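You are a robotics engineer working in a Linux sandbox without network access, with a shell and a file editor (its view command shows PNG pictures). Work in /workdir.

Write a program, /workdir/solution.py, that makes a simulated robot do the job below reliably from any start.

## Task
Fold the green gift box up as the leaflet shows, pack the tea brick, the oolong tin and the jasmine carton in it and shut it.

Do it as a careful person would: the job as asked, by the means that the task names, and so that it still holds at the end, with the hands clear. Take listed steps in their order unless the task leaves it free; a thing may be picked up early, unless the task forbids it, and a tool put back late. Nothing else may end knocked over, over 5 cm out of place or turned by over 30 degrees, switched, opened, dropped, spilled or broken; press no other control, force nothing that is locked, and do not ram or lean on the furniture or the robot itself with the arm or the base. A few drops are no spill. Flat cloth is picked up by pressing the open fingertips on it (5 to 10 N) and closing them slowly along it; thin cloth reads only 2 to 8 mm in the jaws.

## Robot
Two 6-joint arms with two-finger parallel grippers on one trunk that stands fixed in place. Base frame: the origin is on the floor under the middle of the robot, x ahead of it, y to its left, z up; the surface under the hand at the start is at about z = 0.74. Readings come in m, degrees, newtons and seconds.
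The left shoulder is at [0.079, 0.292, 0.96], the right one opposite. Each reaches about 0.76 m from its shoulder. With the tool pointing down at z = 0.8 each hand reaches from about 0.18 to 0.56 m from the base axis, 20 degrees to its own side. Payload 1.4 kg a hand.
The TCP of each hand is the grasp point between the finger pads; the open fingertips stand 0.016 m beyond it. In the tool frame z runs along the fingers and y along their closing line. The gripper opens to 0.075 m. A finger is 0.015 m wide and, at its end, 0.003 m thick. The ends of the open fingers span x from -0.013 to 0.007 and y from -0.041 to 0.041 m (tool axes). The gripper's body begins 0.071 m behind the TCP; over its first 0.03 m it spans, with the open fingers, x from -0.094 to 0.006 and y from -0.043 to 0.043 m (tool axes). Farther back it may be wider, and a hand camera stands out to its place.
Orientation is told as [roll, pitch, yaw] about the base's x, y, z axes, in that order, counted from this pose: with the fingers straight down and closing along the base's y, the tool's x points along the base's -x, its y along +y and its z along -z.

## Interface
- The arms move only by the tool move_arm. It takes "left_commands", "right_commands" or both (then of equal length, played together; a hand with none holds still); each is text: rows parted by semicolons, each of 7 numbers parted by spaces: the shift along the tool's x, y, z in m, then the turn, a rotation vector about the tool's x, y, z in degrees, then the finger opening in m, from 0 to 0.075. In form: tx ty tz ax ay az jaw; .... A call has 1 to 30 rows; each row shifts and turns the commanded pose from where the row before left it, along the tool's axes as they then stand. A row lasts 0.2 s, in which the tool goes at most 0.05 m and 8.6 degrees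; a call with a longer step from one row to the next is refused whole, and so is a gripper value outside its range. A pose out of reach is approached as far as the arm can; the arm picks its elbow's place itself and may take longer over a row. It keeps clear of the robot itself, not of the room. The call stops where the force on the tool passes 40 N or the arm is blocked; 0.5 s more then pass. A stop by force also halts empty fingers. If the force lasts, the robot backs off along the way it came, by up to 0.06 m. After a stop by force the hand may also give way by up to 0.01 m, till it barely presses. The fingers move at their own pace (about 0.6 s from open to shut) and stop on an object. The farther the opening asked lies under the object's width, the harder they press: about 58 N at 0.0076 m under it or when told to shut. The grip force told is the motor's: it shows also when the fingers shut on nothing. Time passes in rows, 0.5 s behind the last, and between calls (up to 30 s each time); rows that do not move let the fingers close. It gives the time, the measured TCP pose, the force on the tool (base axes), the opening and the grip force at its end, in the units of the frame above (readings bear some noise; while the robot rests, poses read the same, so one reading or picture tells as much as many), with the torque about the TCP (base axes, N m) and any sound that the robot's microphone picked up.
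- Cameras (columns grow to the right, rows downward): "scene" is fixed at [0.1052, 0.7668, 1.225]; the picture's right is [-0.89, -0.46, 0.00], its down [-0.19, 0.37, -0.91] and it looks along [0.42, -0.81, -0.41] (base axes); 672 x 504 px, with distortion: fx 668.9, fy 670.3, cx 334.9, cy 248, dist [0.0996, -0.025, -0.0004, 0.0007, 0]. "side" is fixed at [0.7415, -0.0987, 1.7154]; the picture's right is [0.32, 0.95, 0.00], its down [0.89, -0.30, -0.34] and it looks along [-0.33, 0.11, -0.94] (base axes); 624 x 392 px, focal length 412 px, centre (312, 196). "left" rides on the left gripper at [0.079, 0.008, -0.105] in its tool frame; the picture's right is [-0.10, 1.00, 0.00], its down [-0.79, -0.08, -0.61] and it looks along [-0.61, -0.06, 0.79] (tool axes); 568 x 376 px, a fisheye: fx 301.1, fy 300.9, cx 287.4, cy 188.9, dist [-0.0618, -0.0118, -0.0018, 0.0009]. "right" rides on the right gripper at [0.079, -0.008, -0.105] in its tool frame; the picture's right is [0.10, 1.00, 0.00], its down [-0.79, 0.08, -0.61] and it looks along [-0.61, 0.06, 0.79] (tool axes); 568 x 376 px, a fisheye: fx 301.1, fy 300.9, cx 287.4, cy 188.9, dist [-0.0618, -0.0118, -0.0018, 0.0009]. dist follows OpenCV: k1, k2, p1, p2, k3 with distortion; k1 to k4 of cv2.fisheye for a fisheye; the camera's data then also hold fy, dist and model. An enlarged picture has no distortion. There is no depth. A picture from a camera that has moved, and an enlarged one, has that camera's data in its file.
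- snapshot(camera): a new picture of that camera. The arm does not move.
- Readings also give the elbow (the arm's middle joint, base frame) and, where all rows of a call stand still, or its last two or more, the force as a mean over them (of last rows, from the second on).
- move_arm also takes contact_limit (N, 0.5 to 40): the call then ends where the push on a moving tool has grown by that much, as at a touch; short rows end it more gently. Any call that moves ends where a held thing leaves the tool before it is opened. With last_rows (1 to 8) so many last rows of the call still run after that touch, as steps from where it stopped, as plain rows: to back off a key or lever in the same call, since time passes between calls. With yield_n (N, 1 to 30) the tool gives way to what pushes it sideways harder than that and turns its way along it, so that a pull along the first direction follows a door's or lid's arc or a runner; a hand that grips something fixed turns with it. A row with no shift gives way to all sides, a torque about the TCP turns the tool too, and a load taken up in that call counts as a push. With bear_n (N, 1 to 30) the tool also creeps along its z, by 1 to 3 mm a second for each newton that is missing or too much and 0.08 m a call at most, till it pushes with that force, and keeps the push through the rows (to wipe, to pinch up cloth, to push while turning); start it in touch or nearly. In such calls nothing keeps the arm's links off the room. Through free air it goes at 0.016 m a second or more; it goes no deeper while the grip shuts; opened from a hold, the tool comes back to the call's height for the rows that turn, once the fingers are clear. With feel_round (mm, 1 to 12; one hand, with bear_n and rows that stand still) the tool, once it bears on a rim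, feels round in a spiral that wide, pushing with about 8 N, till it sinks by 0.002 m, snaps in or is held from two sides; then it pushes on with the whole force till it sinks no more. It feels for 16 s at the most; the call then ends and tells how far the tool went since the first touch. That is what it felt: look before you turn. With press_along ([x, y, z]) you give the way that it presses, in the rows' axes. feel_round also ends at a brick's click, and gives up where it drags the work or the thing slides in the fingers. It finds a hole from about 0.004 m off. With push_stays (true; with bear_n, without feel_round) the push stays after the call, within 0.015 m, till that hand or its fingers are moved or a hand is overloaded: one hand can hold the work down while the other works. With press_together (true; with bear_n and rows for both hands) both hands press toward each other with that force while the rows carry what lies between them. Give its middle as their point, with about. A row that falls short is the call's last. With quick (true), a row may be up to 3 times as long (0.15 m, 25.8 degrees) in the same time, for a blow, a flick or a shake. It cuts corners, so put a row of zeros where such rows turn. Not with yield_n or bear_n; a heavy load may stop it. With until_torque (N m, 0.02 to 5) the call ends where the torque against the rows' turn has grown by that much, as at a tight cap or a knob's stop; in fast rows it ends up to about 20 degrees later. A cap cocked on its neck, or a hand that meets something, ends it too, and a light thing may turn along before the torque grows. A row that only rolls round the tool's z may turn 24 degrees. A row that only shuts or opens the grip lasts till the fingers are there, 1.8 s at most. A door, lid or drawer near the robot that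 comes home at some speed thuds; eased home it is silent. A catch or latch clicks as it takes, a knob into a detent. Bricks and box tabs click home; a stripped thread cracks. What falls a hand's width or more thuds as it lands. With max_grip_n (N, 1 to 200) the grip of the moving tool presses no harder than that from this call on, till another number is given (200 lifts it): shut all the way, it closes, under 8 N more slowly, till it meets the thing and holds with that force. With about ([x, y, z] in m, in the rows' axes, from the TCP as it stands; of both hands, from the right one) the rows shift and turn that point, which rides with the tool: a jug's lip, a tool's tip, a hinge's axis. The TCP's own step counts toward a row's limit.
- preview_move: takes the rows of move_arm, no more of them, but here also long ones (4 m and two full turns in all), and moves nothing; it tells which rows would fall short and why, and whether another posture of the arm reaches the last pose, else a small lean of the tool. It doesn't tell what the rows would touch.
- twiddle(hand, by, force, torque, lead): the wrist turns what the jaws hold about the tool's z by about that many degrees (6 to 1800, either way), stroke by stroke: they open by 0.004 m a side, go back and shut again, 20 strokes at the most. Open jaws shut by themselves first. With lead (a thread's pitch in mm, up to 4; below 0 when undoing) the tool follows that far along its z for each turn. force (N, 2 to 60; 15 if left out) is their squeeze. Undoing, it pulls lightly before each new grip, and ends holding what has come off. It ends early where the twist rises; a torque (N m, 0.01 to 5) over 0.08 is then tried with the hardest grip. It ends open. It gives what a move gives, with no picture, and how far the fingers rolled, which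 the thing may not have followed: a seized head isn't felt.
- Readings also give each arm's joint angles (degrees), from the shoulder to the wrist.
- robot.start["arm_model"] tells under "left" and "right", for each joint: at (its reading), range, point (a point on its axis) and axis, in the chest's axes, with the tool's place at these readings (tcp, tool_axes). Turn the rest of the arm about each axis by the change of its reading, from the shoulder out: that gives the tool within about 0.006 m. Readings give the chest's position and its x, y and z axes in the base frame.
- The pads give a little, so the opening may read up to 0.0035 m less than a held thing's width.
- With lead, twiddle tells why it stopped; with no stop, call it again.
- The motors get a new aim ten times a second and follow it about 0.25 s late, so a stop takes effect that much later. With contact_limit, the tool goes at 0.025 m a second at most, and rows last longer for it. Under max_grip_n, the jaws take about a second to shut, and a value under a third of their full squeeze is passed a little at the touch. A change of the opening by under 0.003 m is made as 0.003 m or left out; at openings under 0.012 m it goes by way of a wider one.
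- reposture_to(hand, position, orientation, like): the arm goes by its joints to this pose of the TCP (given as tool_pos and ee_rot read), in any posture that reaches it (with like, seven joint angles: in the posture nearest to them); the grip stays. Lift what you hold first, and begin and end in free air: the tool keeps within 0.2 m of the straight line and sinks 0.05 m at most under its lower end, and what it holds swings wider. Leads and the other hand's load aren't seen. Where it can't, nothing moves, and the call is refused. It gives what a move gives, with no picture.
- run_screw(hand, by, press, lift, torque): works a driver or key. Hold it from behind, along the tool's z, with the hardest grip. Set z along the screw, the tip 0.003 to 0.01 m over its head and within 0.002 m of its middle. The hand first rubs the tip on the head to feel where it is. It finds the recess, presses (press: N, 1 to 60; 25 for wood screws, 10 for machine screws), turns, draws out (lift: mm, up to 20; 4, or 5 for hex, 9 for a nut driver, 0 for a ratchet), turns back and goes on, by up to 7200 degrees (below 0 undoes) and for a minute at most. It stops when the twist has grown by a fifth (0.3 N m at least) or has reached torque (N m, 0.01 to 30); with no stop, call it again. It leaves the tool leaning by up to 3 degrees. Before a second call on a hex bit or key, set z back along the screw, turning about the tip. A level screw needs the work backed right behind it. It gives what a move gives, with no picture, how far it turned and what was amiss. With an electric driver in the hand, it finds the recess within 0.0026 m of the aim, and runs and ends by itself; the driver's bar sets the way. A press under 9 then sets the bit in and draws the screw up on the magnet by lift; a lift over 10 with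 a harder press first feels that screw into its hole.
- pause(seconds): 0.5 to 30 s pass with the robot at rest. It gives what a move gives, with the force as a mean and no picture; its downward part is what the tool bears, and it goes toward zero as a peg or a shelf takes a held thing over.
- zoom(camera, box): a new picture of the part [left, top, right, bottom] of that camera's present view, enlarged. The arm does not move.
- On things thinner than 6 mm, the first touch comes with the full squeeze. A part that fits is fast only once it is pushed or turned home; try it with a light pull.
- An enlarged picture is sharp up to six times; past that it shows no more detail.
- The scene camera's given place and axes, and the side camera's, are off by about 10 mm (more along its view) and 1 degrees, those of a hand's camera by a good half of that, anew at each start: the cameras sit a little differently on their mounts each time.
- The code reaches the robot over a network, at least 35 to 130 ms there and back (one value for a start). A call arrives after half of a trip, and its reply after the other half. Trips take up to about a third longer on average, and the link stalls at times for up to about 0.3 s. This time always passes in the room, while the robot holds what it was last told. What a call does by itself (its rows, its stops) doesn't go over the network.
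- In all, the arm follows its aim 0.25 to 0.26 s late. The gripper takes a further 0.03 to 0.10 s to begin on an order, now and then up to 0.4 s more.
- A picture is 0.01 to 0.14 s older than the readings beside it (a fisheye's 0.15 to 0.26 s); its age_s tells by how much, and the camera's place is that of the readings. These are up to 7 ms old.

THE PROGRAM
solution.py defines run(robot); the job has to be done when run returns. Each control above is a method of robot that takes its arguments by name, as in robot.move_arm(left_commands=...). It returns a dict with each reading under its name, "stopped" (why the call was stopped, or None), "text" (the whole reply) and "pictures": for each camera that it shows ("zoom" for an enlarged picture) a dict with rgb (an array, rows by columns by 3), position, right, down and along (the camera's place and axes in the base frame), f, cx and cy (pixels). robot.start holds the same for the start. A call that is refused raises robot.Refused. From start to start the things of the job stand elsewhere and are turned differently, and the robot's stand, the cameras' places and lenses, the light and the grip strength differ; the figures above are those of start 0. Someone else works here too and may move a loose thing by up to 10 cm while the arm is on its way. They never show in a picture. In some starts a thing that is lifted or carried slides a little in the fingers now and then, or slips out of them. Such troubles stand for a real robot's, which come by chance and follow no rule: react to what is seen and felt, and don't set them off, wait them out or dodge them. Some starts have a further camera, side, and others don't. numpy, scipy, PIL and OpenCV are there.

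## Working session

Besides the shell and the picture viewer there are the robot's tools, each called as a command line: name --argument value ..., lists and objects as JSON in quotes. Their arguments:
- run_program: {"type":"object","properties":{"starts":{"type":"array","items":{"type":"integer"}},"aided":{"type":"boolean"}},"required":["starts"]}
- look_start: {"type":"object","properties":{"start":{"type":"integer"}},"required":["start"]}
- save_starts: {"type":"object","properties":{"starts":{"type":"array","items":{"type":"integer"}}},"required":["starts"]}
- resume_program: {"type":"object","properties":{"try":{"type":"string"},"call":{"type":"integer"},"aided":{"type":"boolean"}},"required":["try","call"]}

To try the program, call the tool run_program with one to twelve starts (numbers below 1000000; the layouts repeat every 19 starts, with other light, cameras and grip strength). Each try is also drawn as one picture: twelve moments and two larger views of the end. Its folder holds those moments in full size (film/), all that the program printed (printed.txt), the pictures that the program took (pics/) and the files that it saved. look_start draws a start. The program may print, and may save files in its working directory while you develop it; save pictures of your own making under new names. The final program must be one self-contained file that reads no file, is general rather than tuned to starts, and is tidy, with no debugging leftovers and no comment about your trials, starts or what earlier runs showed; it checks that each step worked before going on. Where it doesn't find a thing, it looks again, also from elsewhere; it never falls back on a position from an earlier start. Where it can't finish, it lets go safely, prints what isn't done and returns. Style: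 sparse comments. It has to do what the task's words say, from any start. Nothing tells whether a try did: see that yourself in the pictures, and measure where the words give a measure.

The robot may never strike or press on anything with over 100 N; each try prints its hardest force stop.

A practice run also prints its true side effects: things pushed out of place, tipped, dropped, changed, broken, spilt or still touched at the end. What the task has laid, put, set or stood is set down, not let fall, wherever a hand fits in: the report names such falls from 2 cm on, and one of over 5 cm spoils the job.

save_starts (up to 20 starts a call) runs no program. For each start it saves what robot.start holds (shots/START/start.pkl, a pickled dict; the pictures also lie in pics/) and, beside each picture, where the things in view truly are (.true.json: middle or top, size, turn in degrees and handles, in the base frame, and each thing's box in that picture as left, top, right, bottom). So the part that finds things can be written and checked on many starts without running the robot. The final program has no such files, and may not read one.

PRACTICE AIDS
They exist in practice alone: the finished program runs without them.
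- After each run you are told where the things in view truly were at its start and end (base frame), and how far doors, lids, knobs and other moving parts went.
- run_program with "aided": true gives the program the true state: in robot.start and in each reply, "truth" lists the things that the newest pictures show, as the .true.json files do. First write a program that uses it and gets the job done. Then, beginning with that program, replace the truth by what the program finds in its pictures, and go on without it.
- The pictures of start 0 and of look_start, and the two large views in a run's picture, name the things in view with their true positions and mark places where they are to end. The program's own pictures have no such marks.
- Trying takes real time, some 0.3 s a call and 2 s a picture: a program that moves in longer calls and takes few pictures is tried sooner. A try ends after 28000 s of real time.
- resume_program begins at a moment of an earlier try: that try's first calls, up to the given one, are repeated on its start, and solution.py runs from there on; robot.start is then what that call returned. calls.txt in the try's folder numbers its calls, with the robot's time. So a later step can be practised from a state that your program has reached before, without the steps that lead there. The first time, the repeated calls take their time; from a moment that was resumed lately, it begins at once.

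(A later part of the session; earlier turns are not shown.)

View /workdir/view/maps.png

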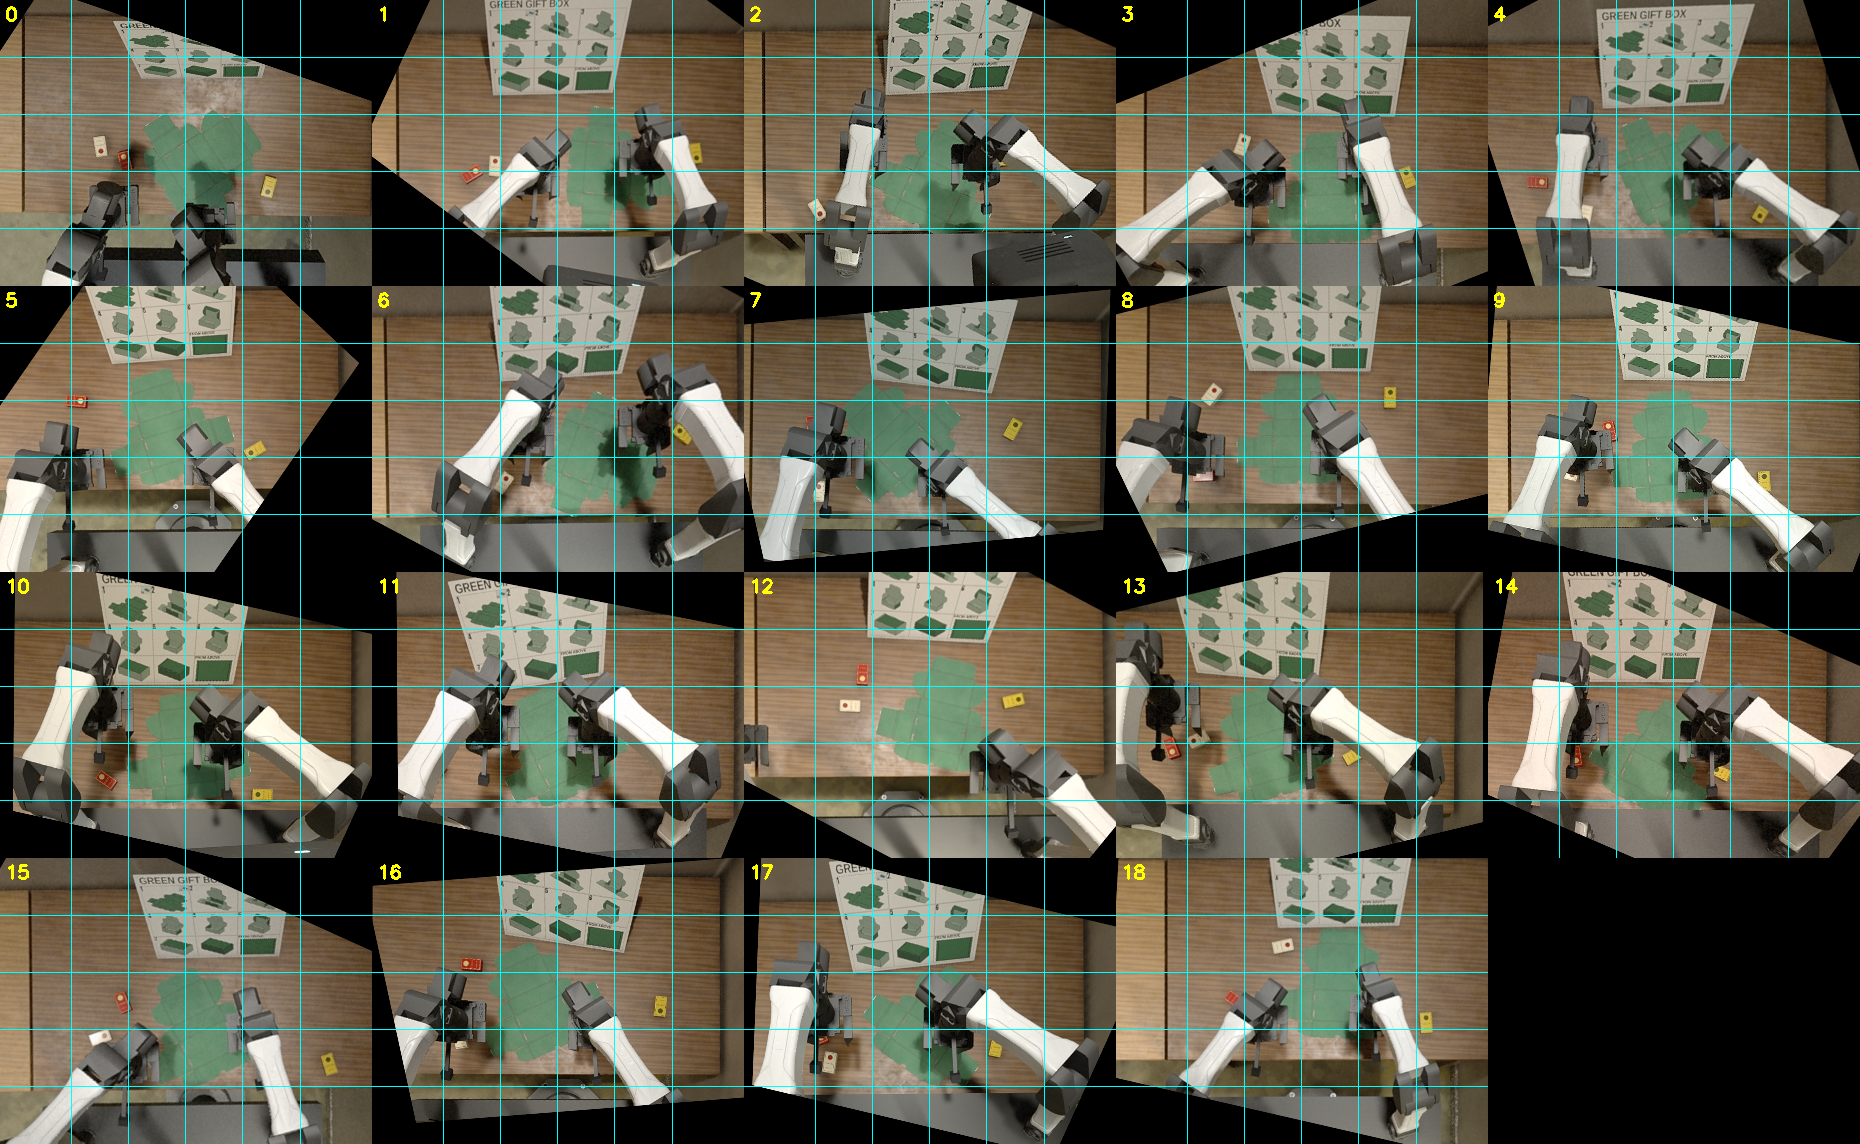

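```bash
cd /workdir; ls; ls dev; wc -l dev/*.py
```

```text
dev
pics
runs
shots
solution.py
start0
view
box.py
cal1.py
cal2.py
cal3.py
cal_6.pkl
cal_7.pkl
cals.py
cam.py
dbg.py
dry.py
dv.py
e1.py
e10.py
e11.py
e12.py
e2.py
e3.py
e4.py
e5.py
e6.py
e7.py
e8.py
e9.py
flat.py
geo.py
kin.py
lib0.py
lib1.py
mk.sh
mont.py
off.py
old
rect.py
s1_math.py
s2_box.py
s3_flat.py
s4_rig.py
s5_cal.py
s6_job.py
s7_fold.py
stiff.py
t1.py
t10.py
t2.py
t3.py
t4.py
t5.py
t6.py
t7.py
t8.py
t9.py
tr.sh
v.py
x1.py
x2.py
x3.py
x4.py
x5.py
x6.py
x7.py
x8.py
x9.py
xlib.py
z.py
    48 dev/box.py
    17 dev/cal1.py
    37 dev/cal2.py
    13 dev/cal3.py
     3 dev/cals.py
    28 dev/cam.py
    66 dev/dbg.py
    39 dev/dry.py
    20 dev/dv.py
    25 dev/e1.py
    31 dev/e10.py
    36 dev/e11.py
     8 dev/e12.py
    21 dev/e2.py
    23 dev/e3.py
    21 dev/e4.py
    19 dev/e5.py
    23 dev/e6.py
    19 dev/e7.py
    20 dev/e8.py
    20 dev/e9.py
    28 dev/flat.py
    20 dev/geo.py
    40 dev/kin.py
    85 dev/lib0.py
    94 dev/lib1.py
    15 dev/mont.py
    76 dev/off.py
    12 dev/rect.py
   166 dev/s1_math.py
   116 dev/s2_box.py
    59 dev/s3_flat.py
   145 dev/s4_rig.py
    48 dev/s5_cal.py
   136 dev/s6_job.py
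   218 dev/s7_fold.py
    21 dev/stiff.py
    11 dev/t1.py
     5 dev/t10.py
    12 dev/t2.py
    14 dev/t3.py
     5 dev/t4.py
    16 dev/t5.py
    18 dev/t6.py
     7 dev/t7.py
    32 dev/t8.py
    11 dev/t9.py
    10 dev/v.py
    11 dev/x1.py
    13 dev/x2.py
    21 dev/x3.py
    21 dev/x4.py
    28 dev/x5.py
    29 dev/x6.py
    19 dev/x7.py
     3 dev/x8.py
    13 dev/x9.py
     0 dev/xlib.py
     9 dev/z.py
  2124 total
```

```bash
cd /workdir/dev; cat s1_math.py s2_box.py s3_flat.py
```

```text
"""Folds the green gift box from its flat blank, packs the three teas and shuts the lid."""
import re

import cv2
import numpy as np
from scipy.optimize import least_squares
from scipy.spatial import cKDTree
from scipy.spatial.transform import Rotation

X, Y, Z = np.eye(3)
LEFT, RIGHT = 'left', 'right'
DOWN = np.diag([-1., 1., -1.])
TABLE = 0.74


class GiveUp(Exception):
    pass


def unit(v):
    v = np.asarray(v, float)
    return v / np.linalg.norm(v, axis=-1, keepdims=True)


def spin(axis, rad):
    k = np.array([[0, -axis[2], axis[1]], [axis[2], 0, -axis[0]], [-axis[1], axis[0], 0]])
    return np.eye(3) + np.sin(rad) * k + (1 - np.cos(rad)) * k @ k


def rot(axis, deg):
    return spin(unit(axis), np.radians(deg))


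def rotvec(R):
    return Rotation.from_matrix(R).as_rotvec()


def pose(R=np.eye(3), p=(0, 0, 0)):
    M = np.eye(4)
    M[:3, :3], M[:3, 3] = R, p
    return M


def inv(M):
    return pose(M[:3, :3].T, -M[:3, :3].T @ M[:3, 3])


def twist(v):
    angle = np.linalg.norm(v[3:])
    return pose(spin(v[3:] / angle, angle) if angle > 0 else np.eye(3), v[:3])


def untwist(M):
    return np.r_[M[:3, 3], rotvec(M[:3, :3])]


def apply(M, p):
    return np.asarray(p, float) @ M[:3, :3].T + M[:3, 3]


def flat_pose(x, y, yaw, z=TABLE):
    return pose(rot(Z, yaw), (x, y, z))


def yaw_of(M):
    return np.degrees(np.arctan2(M[1, 0], M[0, 0]))


def wrap(deg):
    return (deg + 180) % 360 - 180


def attitude(along, stalk):
    """Tool axes with the fingers pointing `along` and the camera stalk toward `stalk`."""
    z = unit(along)
    x = unit(np.asarray(stalk, float) - z * (z @ stalk))
    return np.c_[x, np.cross(z, x), z]


class Chain:
    """Kinematics of one arm, as its joints read."""
    MOVING = [0, 1, 3, 4, 5, 6]

    def __init__(self, model, chest):
        k = self.MOVING
        self.rest = np.radians(np.array(model['at'])[k])
        self.limits = np.radians(np.array(model['range'])[k])
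        self.points = np.array(model['point'])[k] + chest
        self.axes = unit(np.array(model['axis'])[k])
        self.tool = pose(Rotation.from_matrix(np.array(model['tool_axes']).T).as_matrix(), model['tcp'] + chest)

    def full(self, q):
        R, p, points, axes = np.eye(3), np.zeros(3), [], []
        for point, axis, angle in zip(self.points, self.axes, q - self.rest):
            points.append(R @ point + p)
            axes.append(R @ axis)
            turn = spin(axis, angle)
            p, R = p + R @ (point - turn @ point), R @ turn
        M, points, axes = pose(R, p) @ self.tool, np.array(points), np.array(axes)
        return M, np.r_[np.cross(axes, M[:3, 3] - points).T, axes.T], points

    def fk(self, q):
        return self.full(q)[0]

    def ik(self, M, q):
        for _ in range(60):
            F, J, _ = self.full(q)
            err = np.r_[M[:3, 3] - F[:3, 3], 0.2 * rotvec(M[:3, :3] @ F[:3, :3].T)]
            if np.linalg.norm(err) < 1e-5:
                break
            J[3:] *= 0.2
            step = np.linalg.solve(J.T @ J + 1e-5 * np.eye(6), J.T @ err)
            q = np.clip(q + step * min(1, 0.4 / np.abs(step).max()), *self.limits.T)
        return q, np.linalg.norm(err)


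class Picture:
    """An image with its lens model and the camera's pose in the base frame."""

    def __init__(self, data):
        self.rgb = data['rgb']
        self.h, self.w = self.rgb.shape[:2]
        axes = np.c_[data['right'], data['down'], data['along']]
        self.pose = pose(Rotation.from_matrix(axes).as_matrix(), data['position'])
        self.f = np.array([data['f'], data.get('fy', data['f'])])
        self.c = np.array([data['cx'], data['cy']], float)
        self.k = np.array(data.get('dist', [0] * 5), float)
        self.fisheye = data.get('model') == 'fisheye'

    def pixels(self, P):
        k = self.k
        if self.fisheye:
            r = np.hypot(P[..., 0], P[..., 1]) + 1e-12
            t = np.minimum(np.arctan2(r, P[..., 2]), 1.5)
            xy = P[..., :2] * (t * np.polyval([*k[3::-1], 1], t * t) / r)[..., None]
        else:
            xy = P[..., :2] / np.maximum(P[..., 2:], 1e-3)
            x, y = xy[..., 0], xy[..., 1]
            r2 = np.minimum(x * x + y * y, 1.)
            skew = np.stack([2 * k[2] * x * y + k[3] * (r2 + 2 * x * x), k[2] * (r2 + 2 * y * y) + 2 * k[3] * x * y], -1)
            xy = xy * np.polyval([k[4], k[1], k[0], 1], r2)[..., None] + skew
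        return xy * self.f + self.c

    def project(self, P, camera=None):
        camera = self.pose if camera is None else camera
        return self.pixels((np.asarray(P, float) - camera[:3, 3]) @ camera[:3, :3])

    def rays(self, uv):
        d = (np.asarray(uv, float) - self.c) / self.f
        if self.fisheye:
            r = np.linalg.norm(d, axis=-1) + 1e-12
            t = r
            for _ in range(12):
                t = r / np.polyval([*self.k[3::-1], 1], np.minimum(t, 1.4) ** 2)
            return np.concatenate([d * (np.sin(t) / r)[..., None], np.cos(t)[..., None]], -1)
        v = np.concatenate([d, np.ones_like(d[..., :1])], -1)
        for _ in range(6):
            v[..., :2] += d - (self.pixels(v) - self.c) / self.f
        return unit(v)


def sample(image, uv, outside=np.nan):
    uv = np.clip(uv, -1e4, 1e4).astype(np.float32) - 0.5
    return cv2.remap(image, uv[..., 0], uv[..., 1], cv2.INTER_LINEAR, borderValue=(outside,) * 4)


# Box frame: origin on the table under the middle of the base, x to the right, y toward the lid.
HALF = 0.0015


def card_panels():
    """name: (parent, point on the crease, crease axis, outline on the flat blank)."""
    def across_x(half):
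        return half + [(-x, y) for x, y in half[::-1]]

    def across_y(half):
        return half + [(x, -y) for x, y in half[::-1]]

    front = [(90, -54), (90, -111.5), (10.7, -111.5), (9.3, -106.2), (5.3, -102.2), (0.1, -100.8)]
    tuck = [(77, 216.2), (77, 247), (75.5, 254.7), (71.1, 261.1), (64.7, 265.5), (57, 267)]
    ear = [(90, 57.3), (135.5, 57.3), (139.2, 61), (139.2, 93.5), (114.2, 107.8), (90, 109.3)]
    wing = [(82, 113.9), (90.4, 115.3), (97.8, 118.8), (105.5, 124.5), (114, 133.7), (122.2, 144.6),
            (130.3, 158.4), (130.3, 192), (82, 208.5)]
    cut = {'base': (None, (0, 0), X, across_x([(93, -54), (93, 54)])),
           'front': ('base', (0, -54), -X, across_x(front)),
           'back': ('base', (0, 54), X, across_x([(90, 54), (90, 112)])),
           'lid': ('back', (0, 112), X, across_x([(82, 112), (82, 216.2)])),
           'tuck': ('lid', (0, 216.2), X, across_x(tuck))}
    sides = {'front ear': ('front', 90, [(x, -y) for x, y in ear]),
             'back ear': ('back', 90, ear),
             'outer': ('base', 93, across_y([(93, 54), (98, 55), (151.3, 55)])),
             'top': ('outer', 151.3, across_y([(151.3, 51.2), (158, 50.9)])),
             'inner': ('top', 158, across_y([(158, 50.9), (213, 48.2)])),
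             'wing': ('lid', 82, wing)}
    for name, (parent, crease, outline) in sides.items():
        for side in (-1, 1):
            middle = side * crease, (outline[0][1] + outline[-1][1]) / 2
            cut[name, side] = (parent if parent in cut else (parent, side), middle, -side * Y,
                               [(side * x, y) for x, y in outline])
    panels = {}
    for name, (parent, crease, axis, outline) in cut.items():
        outline = np.array(outline, np.float32) / 1000
        if cv2.contourArea(outline, True) < 0:
            outline = outline[::-1].copy()
        panels[name] = (parent, np.r_[np.array(crease) / 1000, HALF], axis, outline)
    return panels


PANELS = card_panels()
NAMES = list(PANELS)
SLOTS = [np.array([(84, 16.7), (84, 39.5), (88.7, 39.5), (88.7, 16.7)])[::sx * sy] * (sx, sy) / 1000
         for sx in (1, -1) for sy in (1, -1)]
CENTROID = np.array([0, 0.055, 0])


def panel_frames(angles):
    """For each panel, what takes its points from the flat blank to the box frame."""
    frames = {'base': np.eye(4)}
    for name, (parent, crease, axis, _) in PANELS.items():
        if parent:
            R = rot(axis, angles.get(name, 0.))
            frames[name] = frames[parent] @ pose(R, crease - R @ crease)
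    return frames


def edge_samples(step=0.003):
    """Points along all outlines: their panel, the panel across the edge (-1 if cut), place, direction."""
    rows = []
    for i, name in enumerate(NAMES):
        for loop in [PANELS[name][3]] + (SLOTS if name == 'base' else []):
            for a, b in zip(loop, np.roll(loop, -1, 0)):
                count, d = int(round(np.linalg.norm(b - a) / step)), unit(b - a)
                for p in a + np.outer(np.arange(count) + 0.5, b - a) / max(count, 1):
                    beyond = float(p[0] + d[1] * 5e-4), float(p[1] - d[0] * 5e-4)
                    across = [j for j, other in enumerate(NAMES)
                              if j != i and cv2.pointPolygonTest(PANELS[other][3], beyond, False) > 0]
                    rows.append((i, (across + [-1])[0], *p, HALF, *d, 0))
    rows = np.array(rows)
    return rows[:, 0].astype(int), rows[:, 1].astype(int), rows[:, 2:5], rows[:, 5:8]


EDGE_PANEL, EDGE_ACROSS, EDGE_POINT, EDGE_DIR = edge_samples()


def box_points(angles, step=0.008):
    """Points all over the panels, in the box frame."""
    frames, points = panel_frames(angles), []
    for name, (*_, outline) in PANELS.items():
        low, high = outline.min(0), outline.max(0)
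        grid = np.stack(np.meshgrid(*[np.linspace(a, b, int((b - a) / step) + 2) for a, b in zip(low, high)]), -1).reshape(-1, 2)
        grid = grid[[cv2.pointPolygonTest(outline, (float(x), float(y)), True) > -0.003 for x, y in grid]]
        points.append(apply(frames[name], np.c_[grid, np.full(len(grid), HALF)]))
    return np.concatenate(points)


class Crease:
    """A crease in the base frame. Angles count from the unfolded panel, x along the crease."""

    def __init__(self, box, name, angles):
        parent, point, axis, _ = PANELS[name]
        frame = box @ panel_frames(angles)[parent]
        self.origin, self.up = apply(frame, point), frame[:3, 2]
        axis = frame[:3, :3] @ axis
        self.out, self.ahead = np.cross(self.up, axis), axis * np.sign(axis @ (1, 0, 1))

    def ray(self, angle):
        return np.cos(np.radians(angle)) * self.out + np.sin(np.radians(angle)) * self.up

    def point(self, angle, radius, x=0., outside=0.):
        return self.origin + radius * self.ray(angle) - outside * self.ray(angle + 90) + x * self.ahead

    def angle(self, p):
        return (np.degrees(np.arctan2((p - self.origin) @ self.up, (p - self.origin) @ self.out)) + 90) % 360 - 90

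    def radius(self, p):
        return np.linalg.norm(np.cross(p - self.origin, self.ahead))

    def astride(self, angle, pitch=0.):
        """Tool axes with a finger on either face of the panel, the wrist drawn toward the robot by pitch."""
        return attitude(self.ahead * np.tan(np.radians(pitch)) - self.ray(angle), -self.ahead)


def greenness(rgb):
    a = rgb.astype(np.float32)
    return (a[..., 1] - a[..., 0]) / (a[..., 1] + a[..., 0] + 12)


def find_blank(views):
    """Rough pose of the flat blank from (picture, camera pose) pairs, and how well it matches."""
    cell = 0.005
    xs, ys = np.arange(-0.1, 0.95, cell), np.arange(-0.65, 0.65, cell)
    grid = np.stack([*np.meshgrid(xs, ys, indexing='ij'), np.full((len(xs), len(ys)), TABLE)], -1)
    vote = np.zeros(grid.shape[:2], np.float32)
    for picture, camera in views:
        seen = np.nan_to_num(sample(greenness(picture.rgb), picture.project(grid, camera)))
        vote += np.clip(seen / 0.1, -1, 1)
    vote, best = np.clip(vote, -1, 1), (-1, None)
    for yaw in range(0, 360, 3):
        shape = np.zeros((117, 117), np.uint8)
        for *_, outline in PANELS.values():
            corners = outline @ rot(Z, yaw)[:2, :2].T / cell + 58
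            cv2.fillPoly(shape, [np.round(corners[:, ::-1]).astype(np.int32)], 1)
        rim = cv2.dilate(shape, np.ones((11, 11), np.uint8)) - shape
        template = (shape / shape.sum() - rim / rim.sum()).astype(np.float32) / 2
        _, score, _, (j, i) = cv2.minMaxLoc(cv2.matchTemplate(vote, template, cv2.TM_CCORR))
        if score > best[0]:
            best = score, flat_pose(xs[i + 58], ys[j + 58], yaw)
    return best[::-1]


def fit_flat(picture, camera, widths=(25, 16, 10, 6, 4, 3, 3)):
    """Refines the camera's pose in the box frame on the flat blank's outline: pose, information, inliers."""
    cut = EDGE_ACROSS < 0
    P, D = EDGE_POINT[cut] + HALF * Z, EDGE_DIR[cut]
    smooth = cv2.GaussianBlur(picture.rgb.astype(np.float32), (0, 0), 0.6)
    contrast, green, rows = smooth[..., 1] - smooth[..., 0], greenness(smooth), np.arange(len(P))
    for width in widths:
        uv = picture.project(P, camera)
        normal = unit(picture.project(P + D * 1e-3, camera) - uv + 1e-9) @ [[0, 1], [-1, 0]]
        normal *= np.sign(((picture.project(P + np.cross(D, Z) * 1e-3, camera) - uv) * normal).sum(1))[:, None]
        steps = np.arange(-width - 2, width + 2.1, 0.5)
        line = uv[:, None] + normal[:, None] * steps[:, None]
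        profile, hue, steps = np.nan_to_num(sample(contrast, line)), sample(green, line), steps[4:-4]
        drop = profile[:, 3:-5] - profile[:, 5:-3]
        score = np.where((hue[:, :-8] > 0.10) & (hue[:, 8:] < 0.06), drop, 0) * np.exp(-0.5 * (steps / width) ** 2)
        j = np.clip(score.argmax(1), 1, len(steps) - 2)
        a, b, c = drop[rows, j - 1], drop[rows, j], drop[rows, j + 1]
        found = score[rows, j] > 2
        if found.sum() < 20:
            return camera, None, 0
        err = (steps[j] + 0.5 * np.clip(0.5 * (a - c) / np.minimum(a - 2 * b + c, -1e-6), -1, 1))[found]
        J = np.array([((picture.project(P, camera @ twist(v)) - uv) * normal).sum(1) for v in np.eye(6) * 1e-5])
        J, x = J.T[found] / 1e-5, np.zeros(6)
        for _ in range(6):
            weight = 1 / (1 + ((err - J @ x) / (width / 5)) ** 2) ** 2
            info = J.T @ (J * weight[:, None])
            x = np.linalg.solve(info + np.diag([1e4] * 3 + [4e2] * 3) * width, J.T @ (weight * err))
        camera = camera @ twist(x)
    return camera, info, int((np.abs(err - J @ x) < 1.2).sum())
```

```bash
cd /workdir/dev; cat s4_rig.py s5_cal.py s6_job.py
```

```text
STIFFNESS = np.array([80., 80., 80., 10., 10., 10.])
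TIP = np.array([0, 0, 0.016])
OPEN = 0.075
FINGER_BALLS = np.array([(0, 2, 10, 8), (-8, 3, -4, 16), (-28, 5, -14, 16), (-50, 8, -28, 18), (-10, 8, -32, 20), (-78, 10, -42, 20)]) / 1000
HAND_BALLS = np.array([(x, y, -68, 26) for x in (-14, -44, -76) for y in (-22, 22)]
                      + [(-44, 0, -110, 36), (-44, 0, -165, 60), (30, 0, -118, 12), (55, 0, -118, 12), (87, 0, -116, 21)]) / 1000


class Way:
    """A waypoint: the tool's point `at` is at p with the attitude R and pushes with `force`."""

    def __init__(self, R, p, force=(0, 0, 0), jaw=None, at=TIP):
        self.at, self.force, self.jaw = np.asarray(at, float), np.asarray(force, float), jaw
        self.pose = pose(R, p - R @ self.at)


class Arm:
    def __init__(self, name, start):
        self.name, self.side = name, 1 if name == LEFT else -1
        self.chain = Chain(start['arm_model'][name], np.array(start['chest position']))
        self.offset, self.mount = np.zeros(6), np.zeros(6)
        self.read(start)
        self.goal, self.target, self.jaw, self.lost = self.q, self.q, self.width, False

    def read(self, reply):
        get = lambda key: np.array(reply[f'{self.name}_{key}'])
        R = Rotation.from_euler('xyz', get('ee_rot'), degrees=True).as_matrix() @ DOWN
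        self.q = self.chain.ik(pose(R, get('tool_pos')), np.radians(get('joint angles')[Chain.MOVING]))[0]
        self.width = float(get('grip_width'))

    @property
    def pose(self):
        return self.chain.fk(self.q + self.offset)

    def place(self, at=TIP):
        return apply(self.pose, at)

    def solve(self, M, seed=None):
        """Joint readings for the true tool pose M, or None if it is out of reach."""
        q, miss = self.chain.ik(M, (self.target if seed is None else seed) + self.offset)
        return q - self.offset if miss < 1e-3 else None

    def lead(self, q, force, at):
        """How far the soft joints must be told beyond q to push with this force."""
        M, J, _ = self.chain.full(q)
        return J.T @ np.r_[force, np.cross(M[:3, :3] @ at, force)] / STIFFNESS

    def spheres(self, q):
        """Middles and radii of balls that enclose the hand and the forearm."""
        M, _, joints = self.chain.full(q + self.offset)
        balls = np.r_[HAND_BALLS, FINGER_BALLS + (0, self.jaw / 2, 0, 0), FINGER_BALLS * (1, -1, 1, 1) - (0, self.jaw / 2, 0, 0)]
        forearm = np.linspace(joints[3], joints[2], 6)
        return np.r_[apply(M, balls[:, :3]), forearm], np.r_[balls[:, 3], np.full(6, 0.045)]

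    def levers(self, at):
        M, J, _ = self.chain.full(self.q)
        return J[:3].T + np.cross(J[3:].T, M[:3, :3] @ at)

    def give(self, direction, at):
        """How far the point `at` gives way for each newton along this direction."""
        return ((self.levers(at) @ direction) ** 2 / STIFFNESS).sum()

    def push(self, at=TIP):
        """The force with which the point `at` pushes, from how far the joints trail their command."""
        weight = 1 / np.array([.5, .5, .5, .08, .08, .08])
        return np.linalg.lstsq(self.levers(at) * weight[:, None], STIFFNESS * (self.goal - self.q) * weight, rcond=None)[0]


class Rig:
    """Moves both soft arms by their joints."""

    def __init__(self, robot):
        self.robot = robot
        self.arms = {name: Arm(name, robot.start) for name in (LEFT, RIGHT)}
        self.heard, self.carrying = '', False

    def call(self, control, **args):
        reply = getattr(self.robot, control)(**args)
        if 'left_tool_pos' in reply:
            for arm in self.arms.values():
                arm.read(reply)
        self.heard += reply['text']
        return reply

    def go(self, ways, **options):
        """ways: for each hand a Way or a list of them; the lists are played side by side."""
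        paths = {}
        for hand, way in ways.items():
            arm, paths[hand] = self.arms[hand], []
            q, jaw = arm.target, arm.jaw
            for w in way if isinstance(way, list) else [way]:
                q, jaw = arm.solve(w.pose, q), jaw if w.jaw is None else w.jaw
                if q is None:
                    raise GiveUp(f'the {hand} hand cannot reach a pose that it needs')
                paths[hand].append((q + arm.lead(q, w.force, w.at), jaw))
            arm.target = q
        return self.play(paths, **options)

    def play(self, paths, step=0.03, turn=7., hold=0, **options):
        """Plays lists of (joints, jaw); tells whether the arms were told all of it."""
        rows = {hand: [(self.arms[hand].goal, self.arms[hand].jaw)] for hand in paths}
        for i in range(max(map(len, paths.values()))):
            ends, count = {hand: path[min(i, len(path) - 1)] for hand, path in paths.items()}, 1
            for hand, (q, _) in ends.items():
                along = [self.arms[hand].chain.fk(x) for x in np.linspace(rows[hand][-1][0], q, 7)]
                for a, b in zip(along, along[1:]):
                    d = untwist(inv(a) @ b) * 6
                    count = max(count, np.linalg.norm(d[:3]) / step, np.degrees(np.linalg.norm(d[3:])) / turn)
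            for hand, (q, jaw) in ends.items():
                rows[hand] += [(x, jaw) for x in np.linspace(rows[hand][-1][0], q, int(np.ceil(count)) + 1)[1:]]
        for hand in rows:
            rows[hand] += rows[hand][-1:] * hold
        for first in range(0, len(rows[hand]) - 1, 30):
            texts = {}
            for hand in rows:
                arm, part = self.arms[hand], rows[hand][first:first + 31]
                poses = [arm.chain.fk(q) for q, _ in part]
                steps = [untwist(inv(a) @ b) for a, b in zip(poses, poses[1:])]
                texts[hand + '_commands'] = ';'.join(' '.join(f'{v:.6f}' for v in (*d[:3], *np.degrees(d[3:]), jaw))
                                                     for d, (_, jaw) in zip(steps, part[1:]))
                arm.goal, arm.jaw = part[-1]
            reply = self.call('move_arm', **texts, **options)
            if 'left the tool' in (reply['stopped'] or '') and not self.carrying:
                row = first + int(re.search(r'row (\d+)', reply['stopped'])[1])
                rest = {hand: rows[hand][row:] if hand in rows else [(arm.goal, arm.jaw)] for hand, arm in self.arms.items()}
                for arm in self.arms.values():
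                    arm.goal = arm.q
                return self.play(rest, step=step, turn=turn, **options)
            short = [hand for hand in self.arms if reply['stopped'] or f'{hand} hand out of reach' in reply['text']]
            for hand in short:
                arm = self.arms[hand]
                arm.goal, arm.target, arm.lost = arm.q, arm.q, True
            if short:
                return False
        return True

    def jaws(self, hand, opening, **options):
        return self.play({hand: [(self.arms[hand].goal, opening)]}, **options)

    def settle(self, *hands):
        """Takes up what friction has left between free hands and their targets."""
        arms = [self.arms[hand] for hand in hands]
        return self.play({a.name: [(a.goal + np.clip(a.target - a.q, -0.015, 0.015), a.jaw)] for a in arms})


class Calibration:
    """Joint offsets, camera mounts and the blank's poses, from the hand cameras' views of the flat blank."""
    SPREAD = np.r_[[0.05] * 6, 0.004, 0.004, 0.012, [0.008] * 3]

    def __init__(self, rig):
        self.rig, self.views, self.places, self.guesses = rig, [], [], []

    def moved(self, guess):
        self.places.append(np.r_[guess[:2, 3], np.radians(yaw_of(guess))])
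        self.guesses.append(self.places[-1])
        self.rig.box = guess

    def add(self, hand, picture, camera, info):
        arm = self.rig.arms[hand]
        spread = np.linalg.inv(info + np.eye(6)) * 4 + np.diag([0.0006] * 3 + [0.002] * 3) ** 2
        whiten = np.linalg.cholesky(np.linalg.inv(spread)).T
        self.views.append((arm, arm.q, inv(arm.chain.fk(arm.q)) @ picture.pose, camera, whiten, len(self.places) - 1))
        self.solve()

    def solve(self):
        left, right = self.rig.arms[LEFT], self.rig.arms[RIGHT]

        def residuals(x):
            out = []
            for arm, q, mount, camera, whiten, place in self.views:
                own, (bx, by, yaw) = x[:12] if arm is left else x[12:24], x[25 + 3 * place:28 + 3 * place]
                seen = flat_pose(bx, by, np.degrees(yaw), x[24]) @ camera
                out.append(whiten @ untwist(inv(seen) @ arm.chain.fk(q + own[:6]) @ mount @ twist(own[6:])))
            return np.concatenate(out)

        x = np.r_[left.offset, left.mount, right.offset, right.mount, self.rig.box[2, 3], np.ravel(self.places)]
        prior = np.r_[np.zeros(24), TABLE, np.ravel(self.guesses)]
        firm = np.r_[self.SPREAD, self.SPREAD, 0.0005, [0.05, 0.05, 0.1] * len(self.places)] ** -2
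        for _ in range(2):
            r = residuals(x)
            J = np.array([residuals(x + d) - r for d in np.eye(len(x)) * 1e-6]).T / 1e-6
            weight = np.ones(len(r))
            for _ in range(8):
                step = -np.linalg.solve(J.T @ (J * weight[:, None]) + np.diag(firm), J.T @ (weight * r) + firm * (x - prior))
                self.misfit = ((r + J @ step).reshape(-1, 6) ** 2).mean(1)
                weight = np.repeat(1 / (1 + self.misfit / 4), 6)
            x = x + step
        left.offset, left.mount, right.offset, right.mount = x[:24].reshape(4, 6)
        self.places = list(x[25:].reshape(-1, 3))
        bx, by, yaw = self.places[-1]
        self.rig.box = flat_pose(bx, by, np.degrees(yaw), x[24])


class Job(Rig):
    def __init__(self, robot):
        super().__init__(robot)
        self.box, self.angles = np.eye(4), dict.fromkeys(NAMES, 0.)
        self.calibration = Calibration(self)

    def shoot(self, camera):
        """A picture and the camera's best known pose in the base frame."""
        picture = Picture(self.call('snapshot', camera=camera)['pictures'][camera])
        if camera not in self.arms:
            return picture, picture.pose
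        arm = self.arms[camera]
        return picture, arm.pose @ inv(arm.chain.fk(arm.q)) @ picture.pose @ twist(arm.mount)

    def obstacles(self, hand):
        """Points on the box, the table, the robot's trunk and the other arm."""
        other = self.arms[LEFT if hand == RIGHT else RIGHT]
        middles, radii = other.spheres(other.q)
        shell = middles[:, None] + radii[:, None, None] * np.r_[np.eye(3), -np.eye(3)]
        return cKDTree(np.r_[apply(self.box, box_points(self.angles)), shell.reshape(-1, 3), FURNITURE])

    def clearance(self, hand, q, obstacles):
        middles, radii = self.arms[hand].spheres(q)
        return (np.minimum(obstacles.query(middles)[0], middles[:, 2] - TABLE - 0.02) - radii).min()

    def route(self, hand, way):
        """Joint poses that lead to the waypoint, over the box if the straight way is not clear."""
        arm, obstacles, best = self.arms[hand], self.obstacles(hand), (-1, None)

        def detours(M):
            x, y, z = apply(M, TIP)
            lifted, high = pose(p=(0, 0, 0.07)) @ M, Way(rot(Y, -35) @ DOWN, (np.clip(x, 0.34, 0.45), y, TABLE + 0.27)).pose
            return [], [lifted], [high], [lifted, high]

        for rise in detours(arm.pose):
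            for fall in detours(way.pose):
                stops = [arm.q]
                for M in rise + fall[::-1] + [way.pose]:
                    stops.append(arm.solve(M, stops[-1]))
                    if stops[-1] is None:
                        break
                else:
                    gaps = [self.clearance(hand, q, obstacles) for a, b in zip(stops, stops[1:]) for q in np.linspace(a, b, 9)]
                    gap = min(min(gaps) - min(gaps[0], gaps[-1], 0.02), 0) - 0.0005 * len(stops)
                    best = max(best, (gap, stops[1:]), key=lambda option: option[0])
                    if gap > -0.0025:
                        return best[1]
        return best[1]

    def travel(self, ways):
        """Moves free hands to their waypoints."""
        paths = {}
        for hand, way in ways.items():
            arm, stops = self.arms[hand], self.route(hand, way)
            if arm.lost:
                arm.goal, arm.lost = arm.q, False
            if stops is None:
                raise GiveUp(f'the {hand} hand cannot reach a pose that it needs')
            arm.target = stops[-1]
            paths[hand] = [(q, arm.jaw) for q in stops[:-1]] + [(stops[-1], arm.jaw if way.jaw is None else way.jaw)]
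        return self.play(paths, step=0.04, turn=8)

    def park(self, *hands):
        return self.travel({h: Way(DOWN, (0.27, 0.40 * self.arms[h].side, 0.98)) for h in hands})

    def view_flat(self, hand):
        picture, camera = self.shoot(hand)
        camera = inv(self.box) @ camera
        best = (None, None, 0)
        for nudge in ((0, 0), (.08, 0), (-.08, 0), (0, .08), (0, -.08)):
            fit = fit_flat(picture, fit_flat(picture, camera @ twist(np.r_[0, 0, 0, nudge, 0]))[0], (8, 5, 3, 3))
            best = max(best, fit, key=lambda f: f[2])
            if best[2] > 350:
                break
        if best[2] > 200:
            self.calibration.add(hand, picture, *best[:2])
        return best[2]

    def viewpoint(self, hand, target, yaw, lean, pitch, distance):
        """The tool pose from which the hand's camera looks at the target."""
        side = self.arms[hand].side
        R = rot(X, -lean * side) @ rot(Y, pitch) @ rot(Z, -yaw * side) @ DOWN
        return Way(R, target - R @ (-0.61, 0, 0.79) * distance, at=(0.079, 0, -0.105))

    def calibrate(self, count):
        for hand, arm in self.arms.items():
            done = 0
            for view in VIEWPOINTS:
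                for pull in (0, 0.06, 0.12):
                    way = self.viewpoint(hand, apply(self.box, CENTROID) + pull * arm.side * Y, *view)
                    if arm.solve(way.pose) is not None and way.pose[0, 3] > 0.2:
                        done += self.go({hand: way}, step=0.04, turn=8, hold=1) and self.view_flat(hand) > 200
                        break
                if done == count:
                    break
            self.park(hand)

    def finger(self, hand, p, force=(0, 0, 0), lean=25):
        """Shut fingers that point down at p (base frame), leaning to their own side."""
        return Way(attitude((0.15, -self.arms[hand].side * np.tan(np.radians(lean)), -1), -X), p, force, jaw=0)

    def slide_blank(self, goal):
        """One stroke of two fingertips that takes the flat blank toward the goal."""
        start, turn = self.box, wrap(yaw_of(goal) - yaw_of(self.box))
        share = 1 / np.ceil(abs(turn) / 46 + 1e-6)
        first, last = apply(start, CENTROID), apply(goal, CENTROID)
        track = [pose(rot(Z, yaw_of(start) + turn * u), first + (last - first) * u) @ pose(p=-CENTROID)
                 for u in np.linspace(0, share, 6)]
        spots = np.array([apply(M, SPOTS) for M in track])
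        off = np.abs(spots[..., 0] - 0.39).max(0)
        apart = (spots[:, :, None, 1] - spots[:, None, :, 1]).min(0)
        pair = np.unravel_index(np.argmax(np.minimum(apart, 0.24) - 0.2 * apart - 1.2 * np.maximum(off[:, None], off)), apart.shape)
        down, drag = {}, {}
        for hand, k in zip((LEFT, RIGHT), pair):
            line = spots[:, k]
            down[hand] = [self.finger(hand, line[0] + 0.06 * Z), self.finger(hand, line[0] + 0.012 * Z)]
            drag[hand] = [self.finger(hand, line[0], -5 * Z)]
            drag[hand] += [self.finger(hand, b, unit(b - a) * 2.5 - 5 * Z) for a, b in zip(line, line[1:])]
        self.go(down)
        self.go({hand: ways[0] for hand, ways in drag.items()}, step=0.01)
        before = np.array([arm.place() for arm in self.arms.values()])
        self.go(drag, step=0.012)
        after = np.array([arm.place() for arm in self.arms.values()])
        self.go({hand: [self.finger(hand, p + 0.002 * Z), self.finger(hand, p + 0.06 * Z)]
                 for hand, p in zip(self.arms, after)}, step=0.015)
        a, b = before[1] - before[0], after[1] - after[0]
        R = rot(Z, np.degrees(np.arctan2(b[1], b[0]) - np.arctan2(a[1], a[0])))
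        self.calibration.moved(pose(R, (after.mean(0) - R @ before.mean(0)) * (1, 1, 0)) @ start)


FURNITURE = np.array([(x, y, z) for y in np.arange(-0.37, 0.38, 0.02) for x, z in ((0.15, 0.85), (0.15, 0.875), (0.15, 0.9), (0.12, 0.9))])
SPOTS = np.array([(x, y, 0.003) for x, y in [(0, -.08), (0, 0), (0, .08), (0, .16), (0, .2), (0, .24)]]
                 + [(s * x, y, 0.003) for s in (-1, 1) for x, y in
                    [(.06, -.08), (.06, 0), (.06, .08), (.06, .14), (.06, .19), (.05, .24), (.12, -.025), (.12, .025), (.18, -.02), (.18, .02)]])
VIEWPOINTS = [(20, 35, -5, .27), (60, 15, 0, .24), (125, 0, -15, .27), (80, -15, 0, .25), (40, -10, 20, .26),
              (-25, 0, 15, .28), (0, 10, 15, .24), (110, 15, -30, .33), (60, 30, -20, .3), (45, 25, -20, .35)]
```

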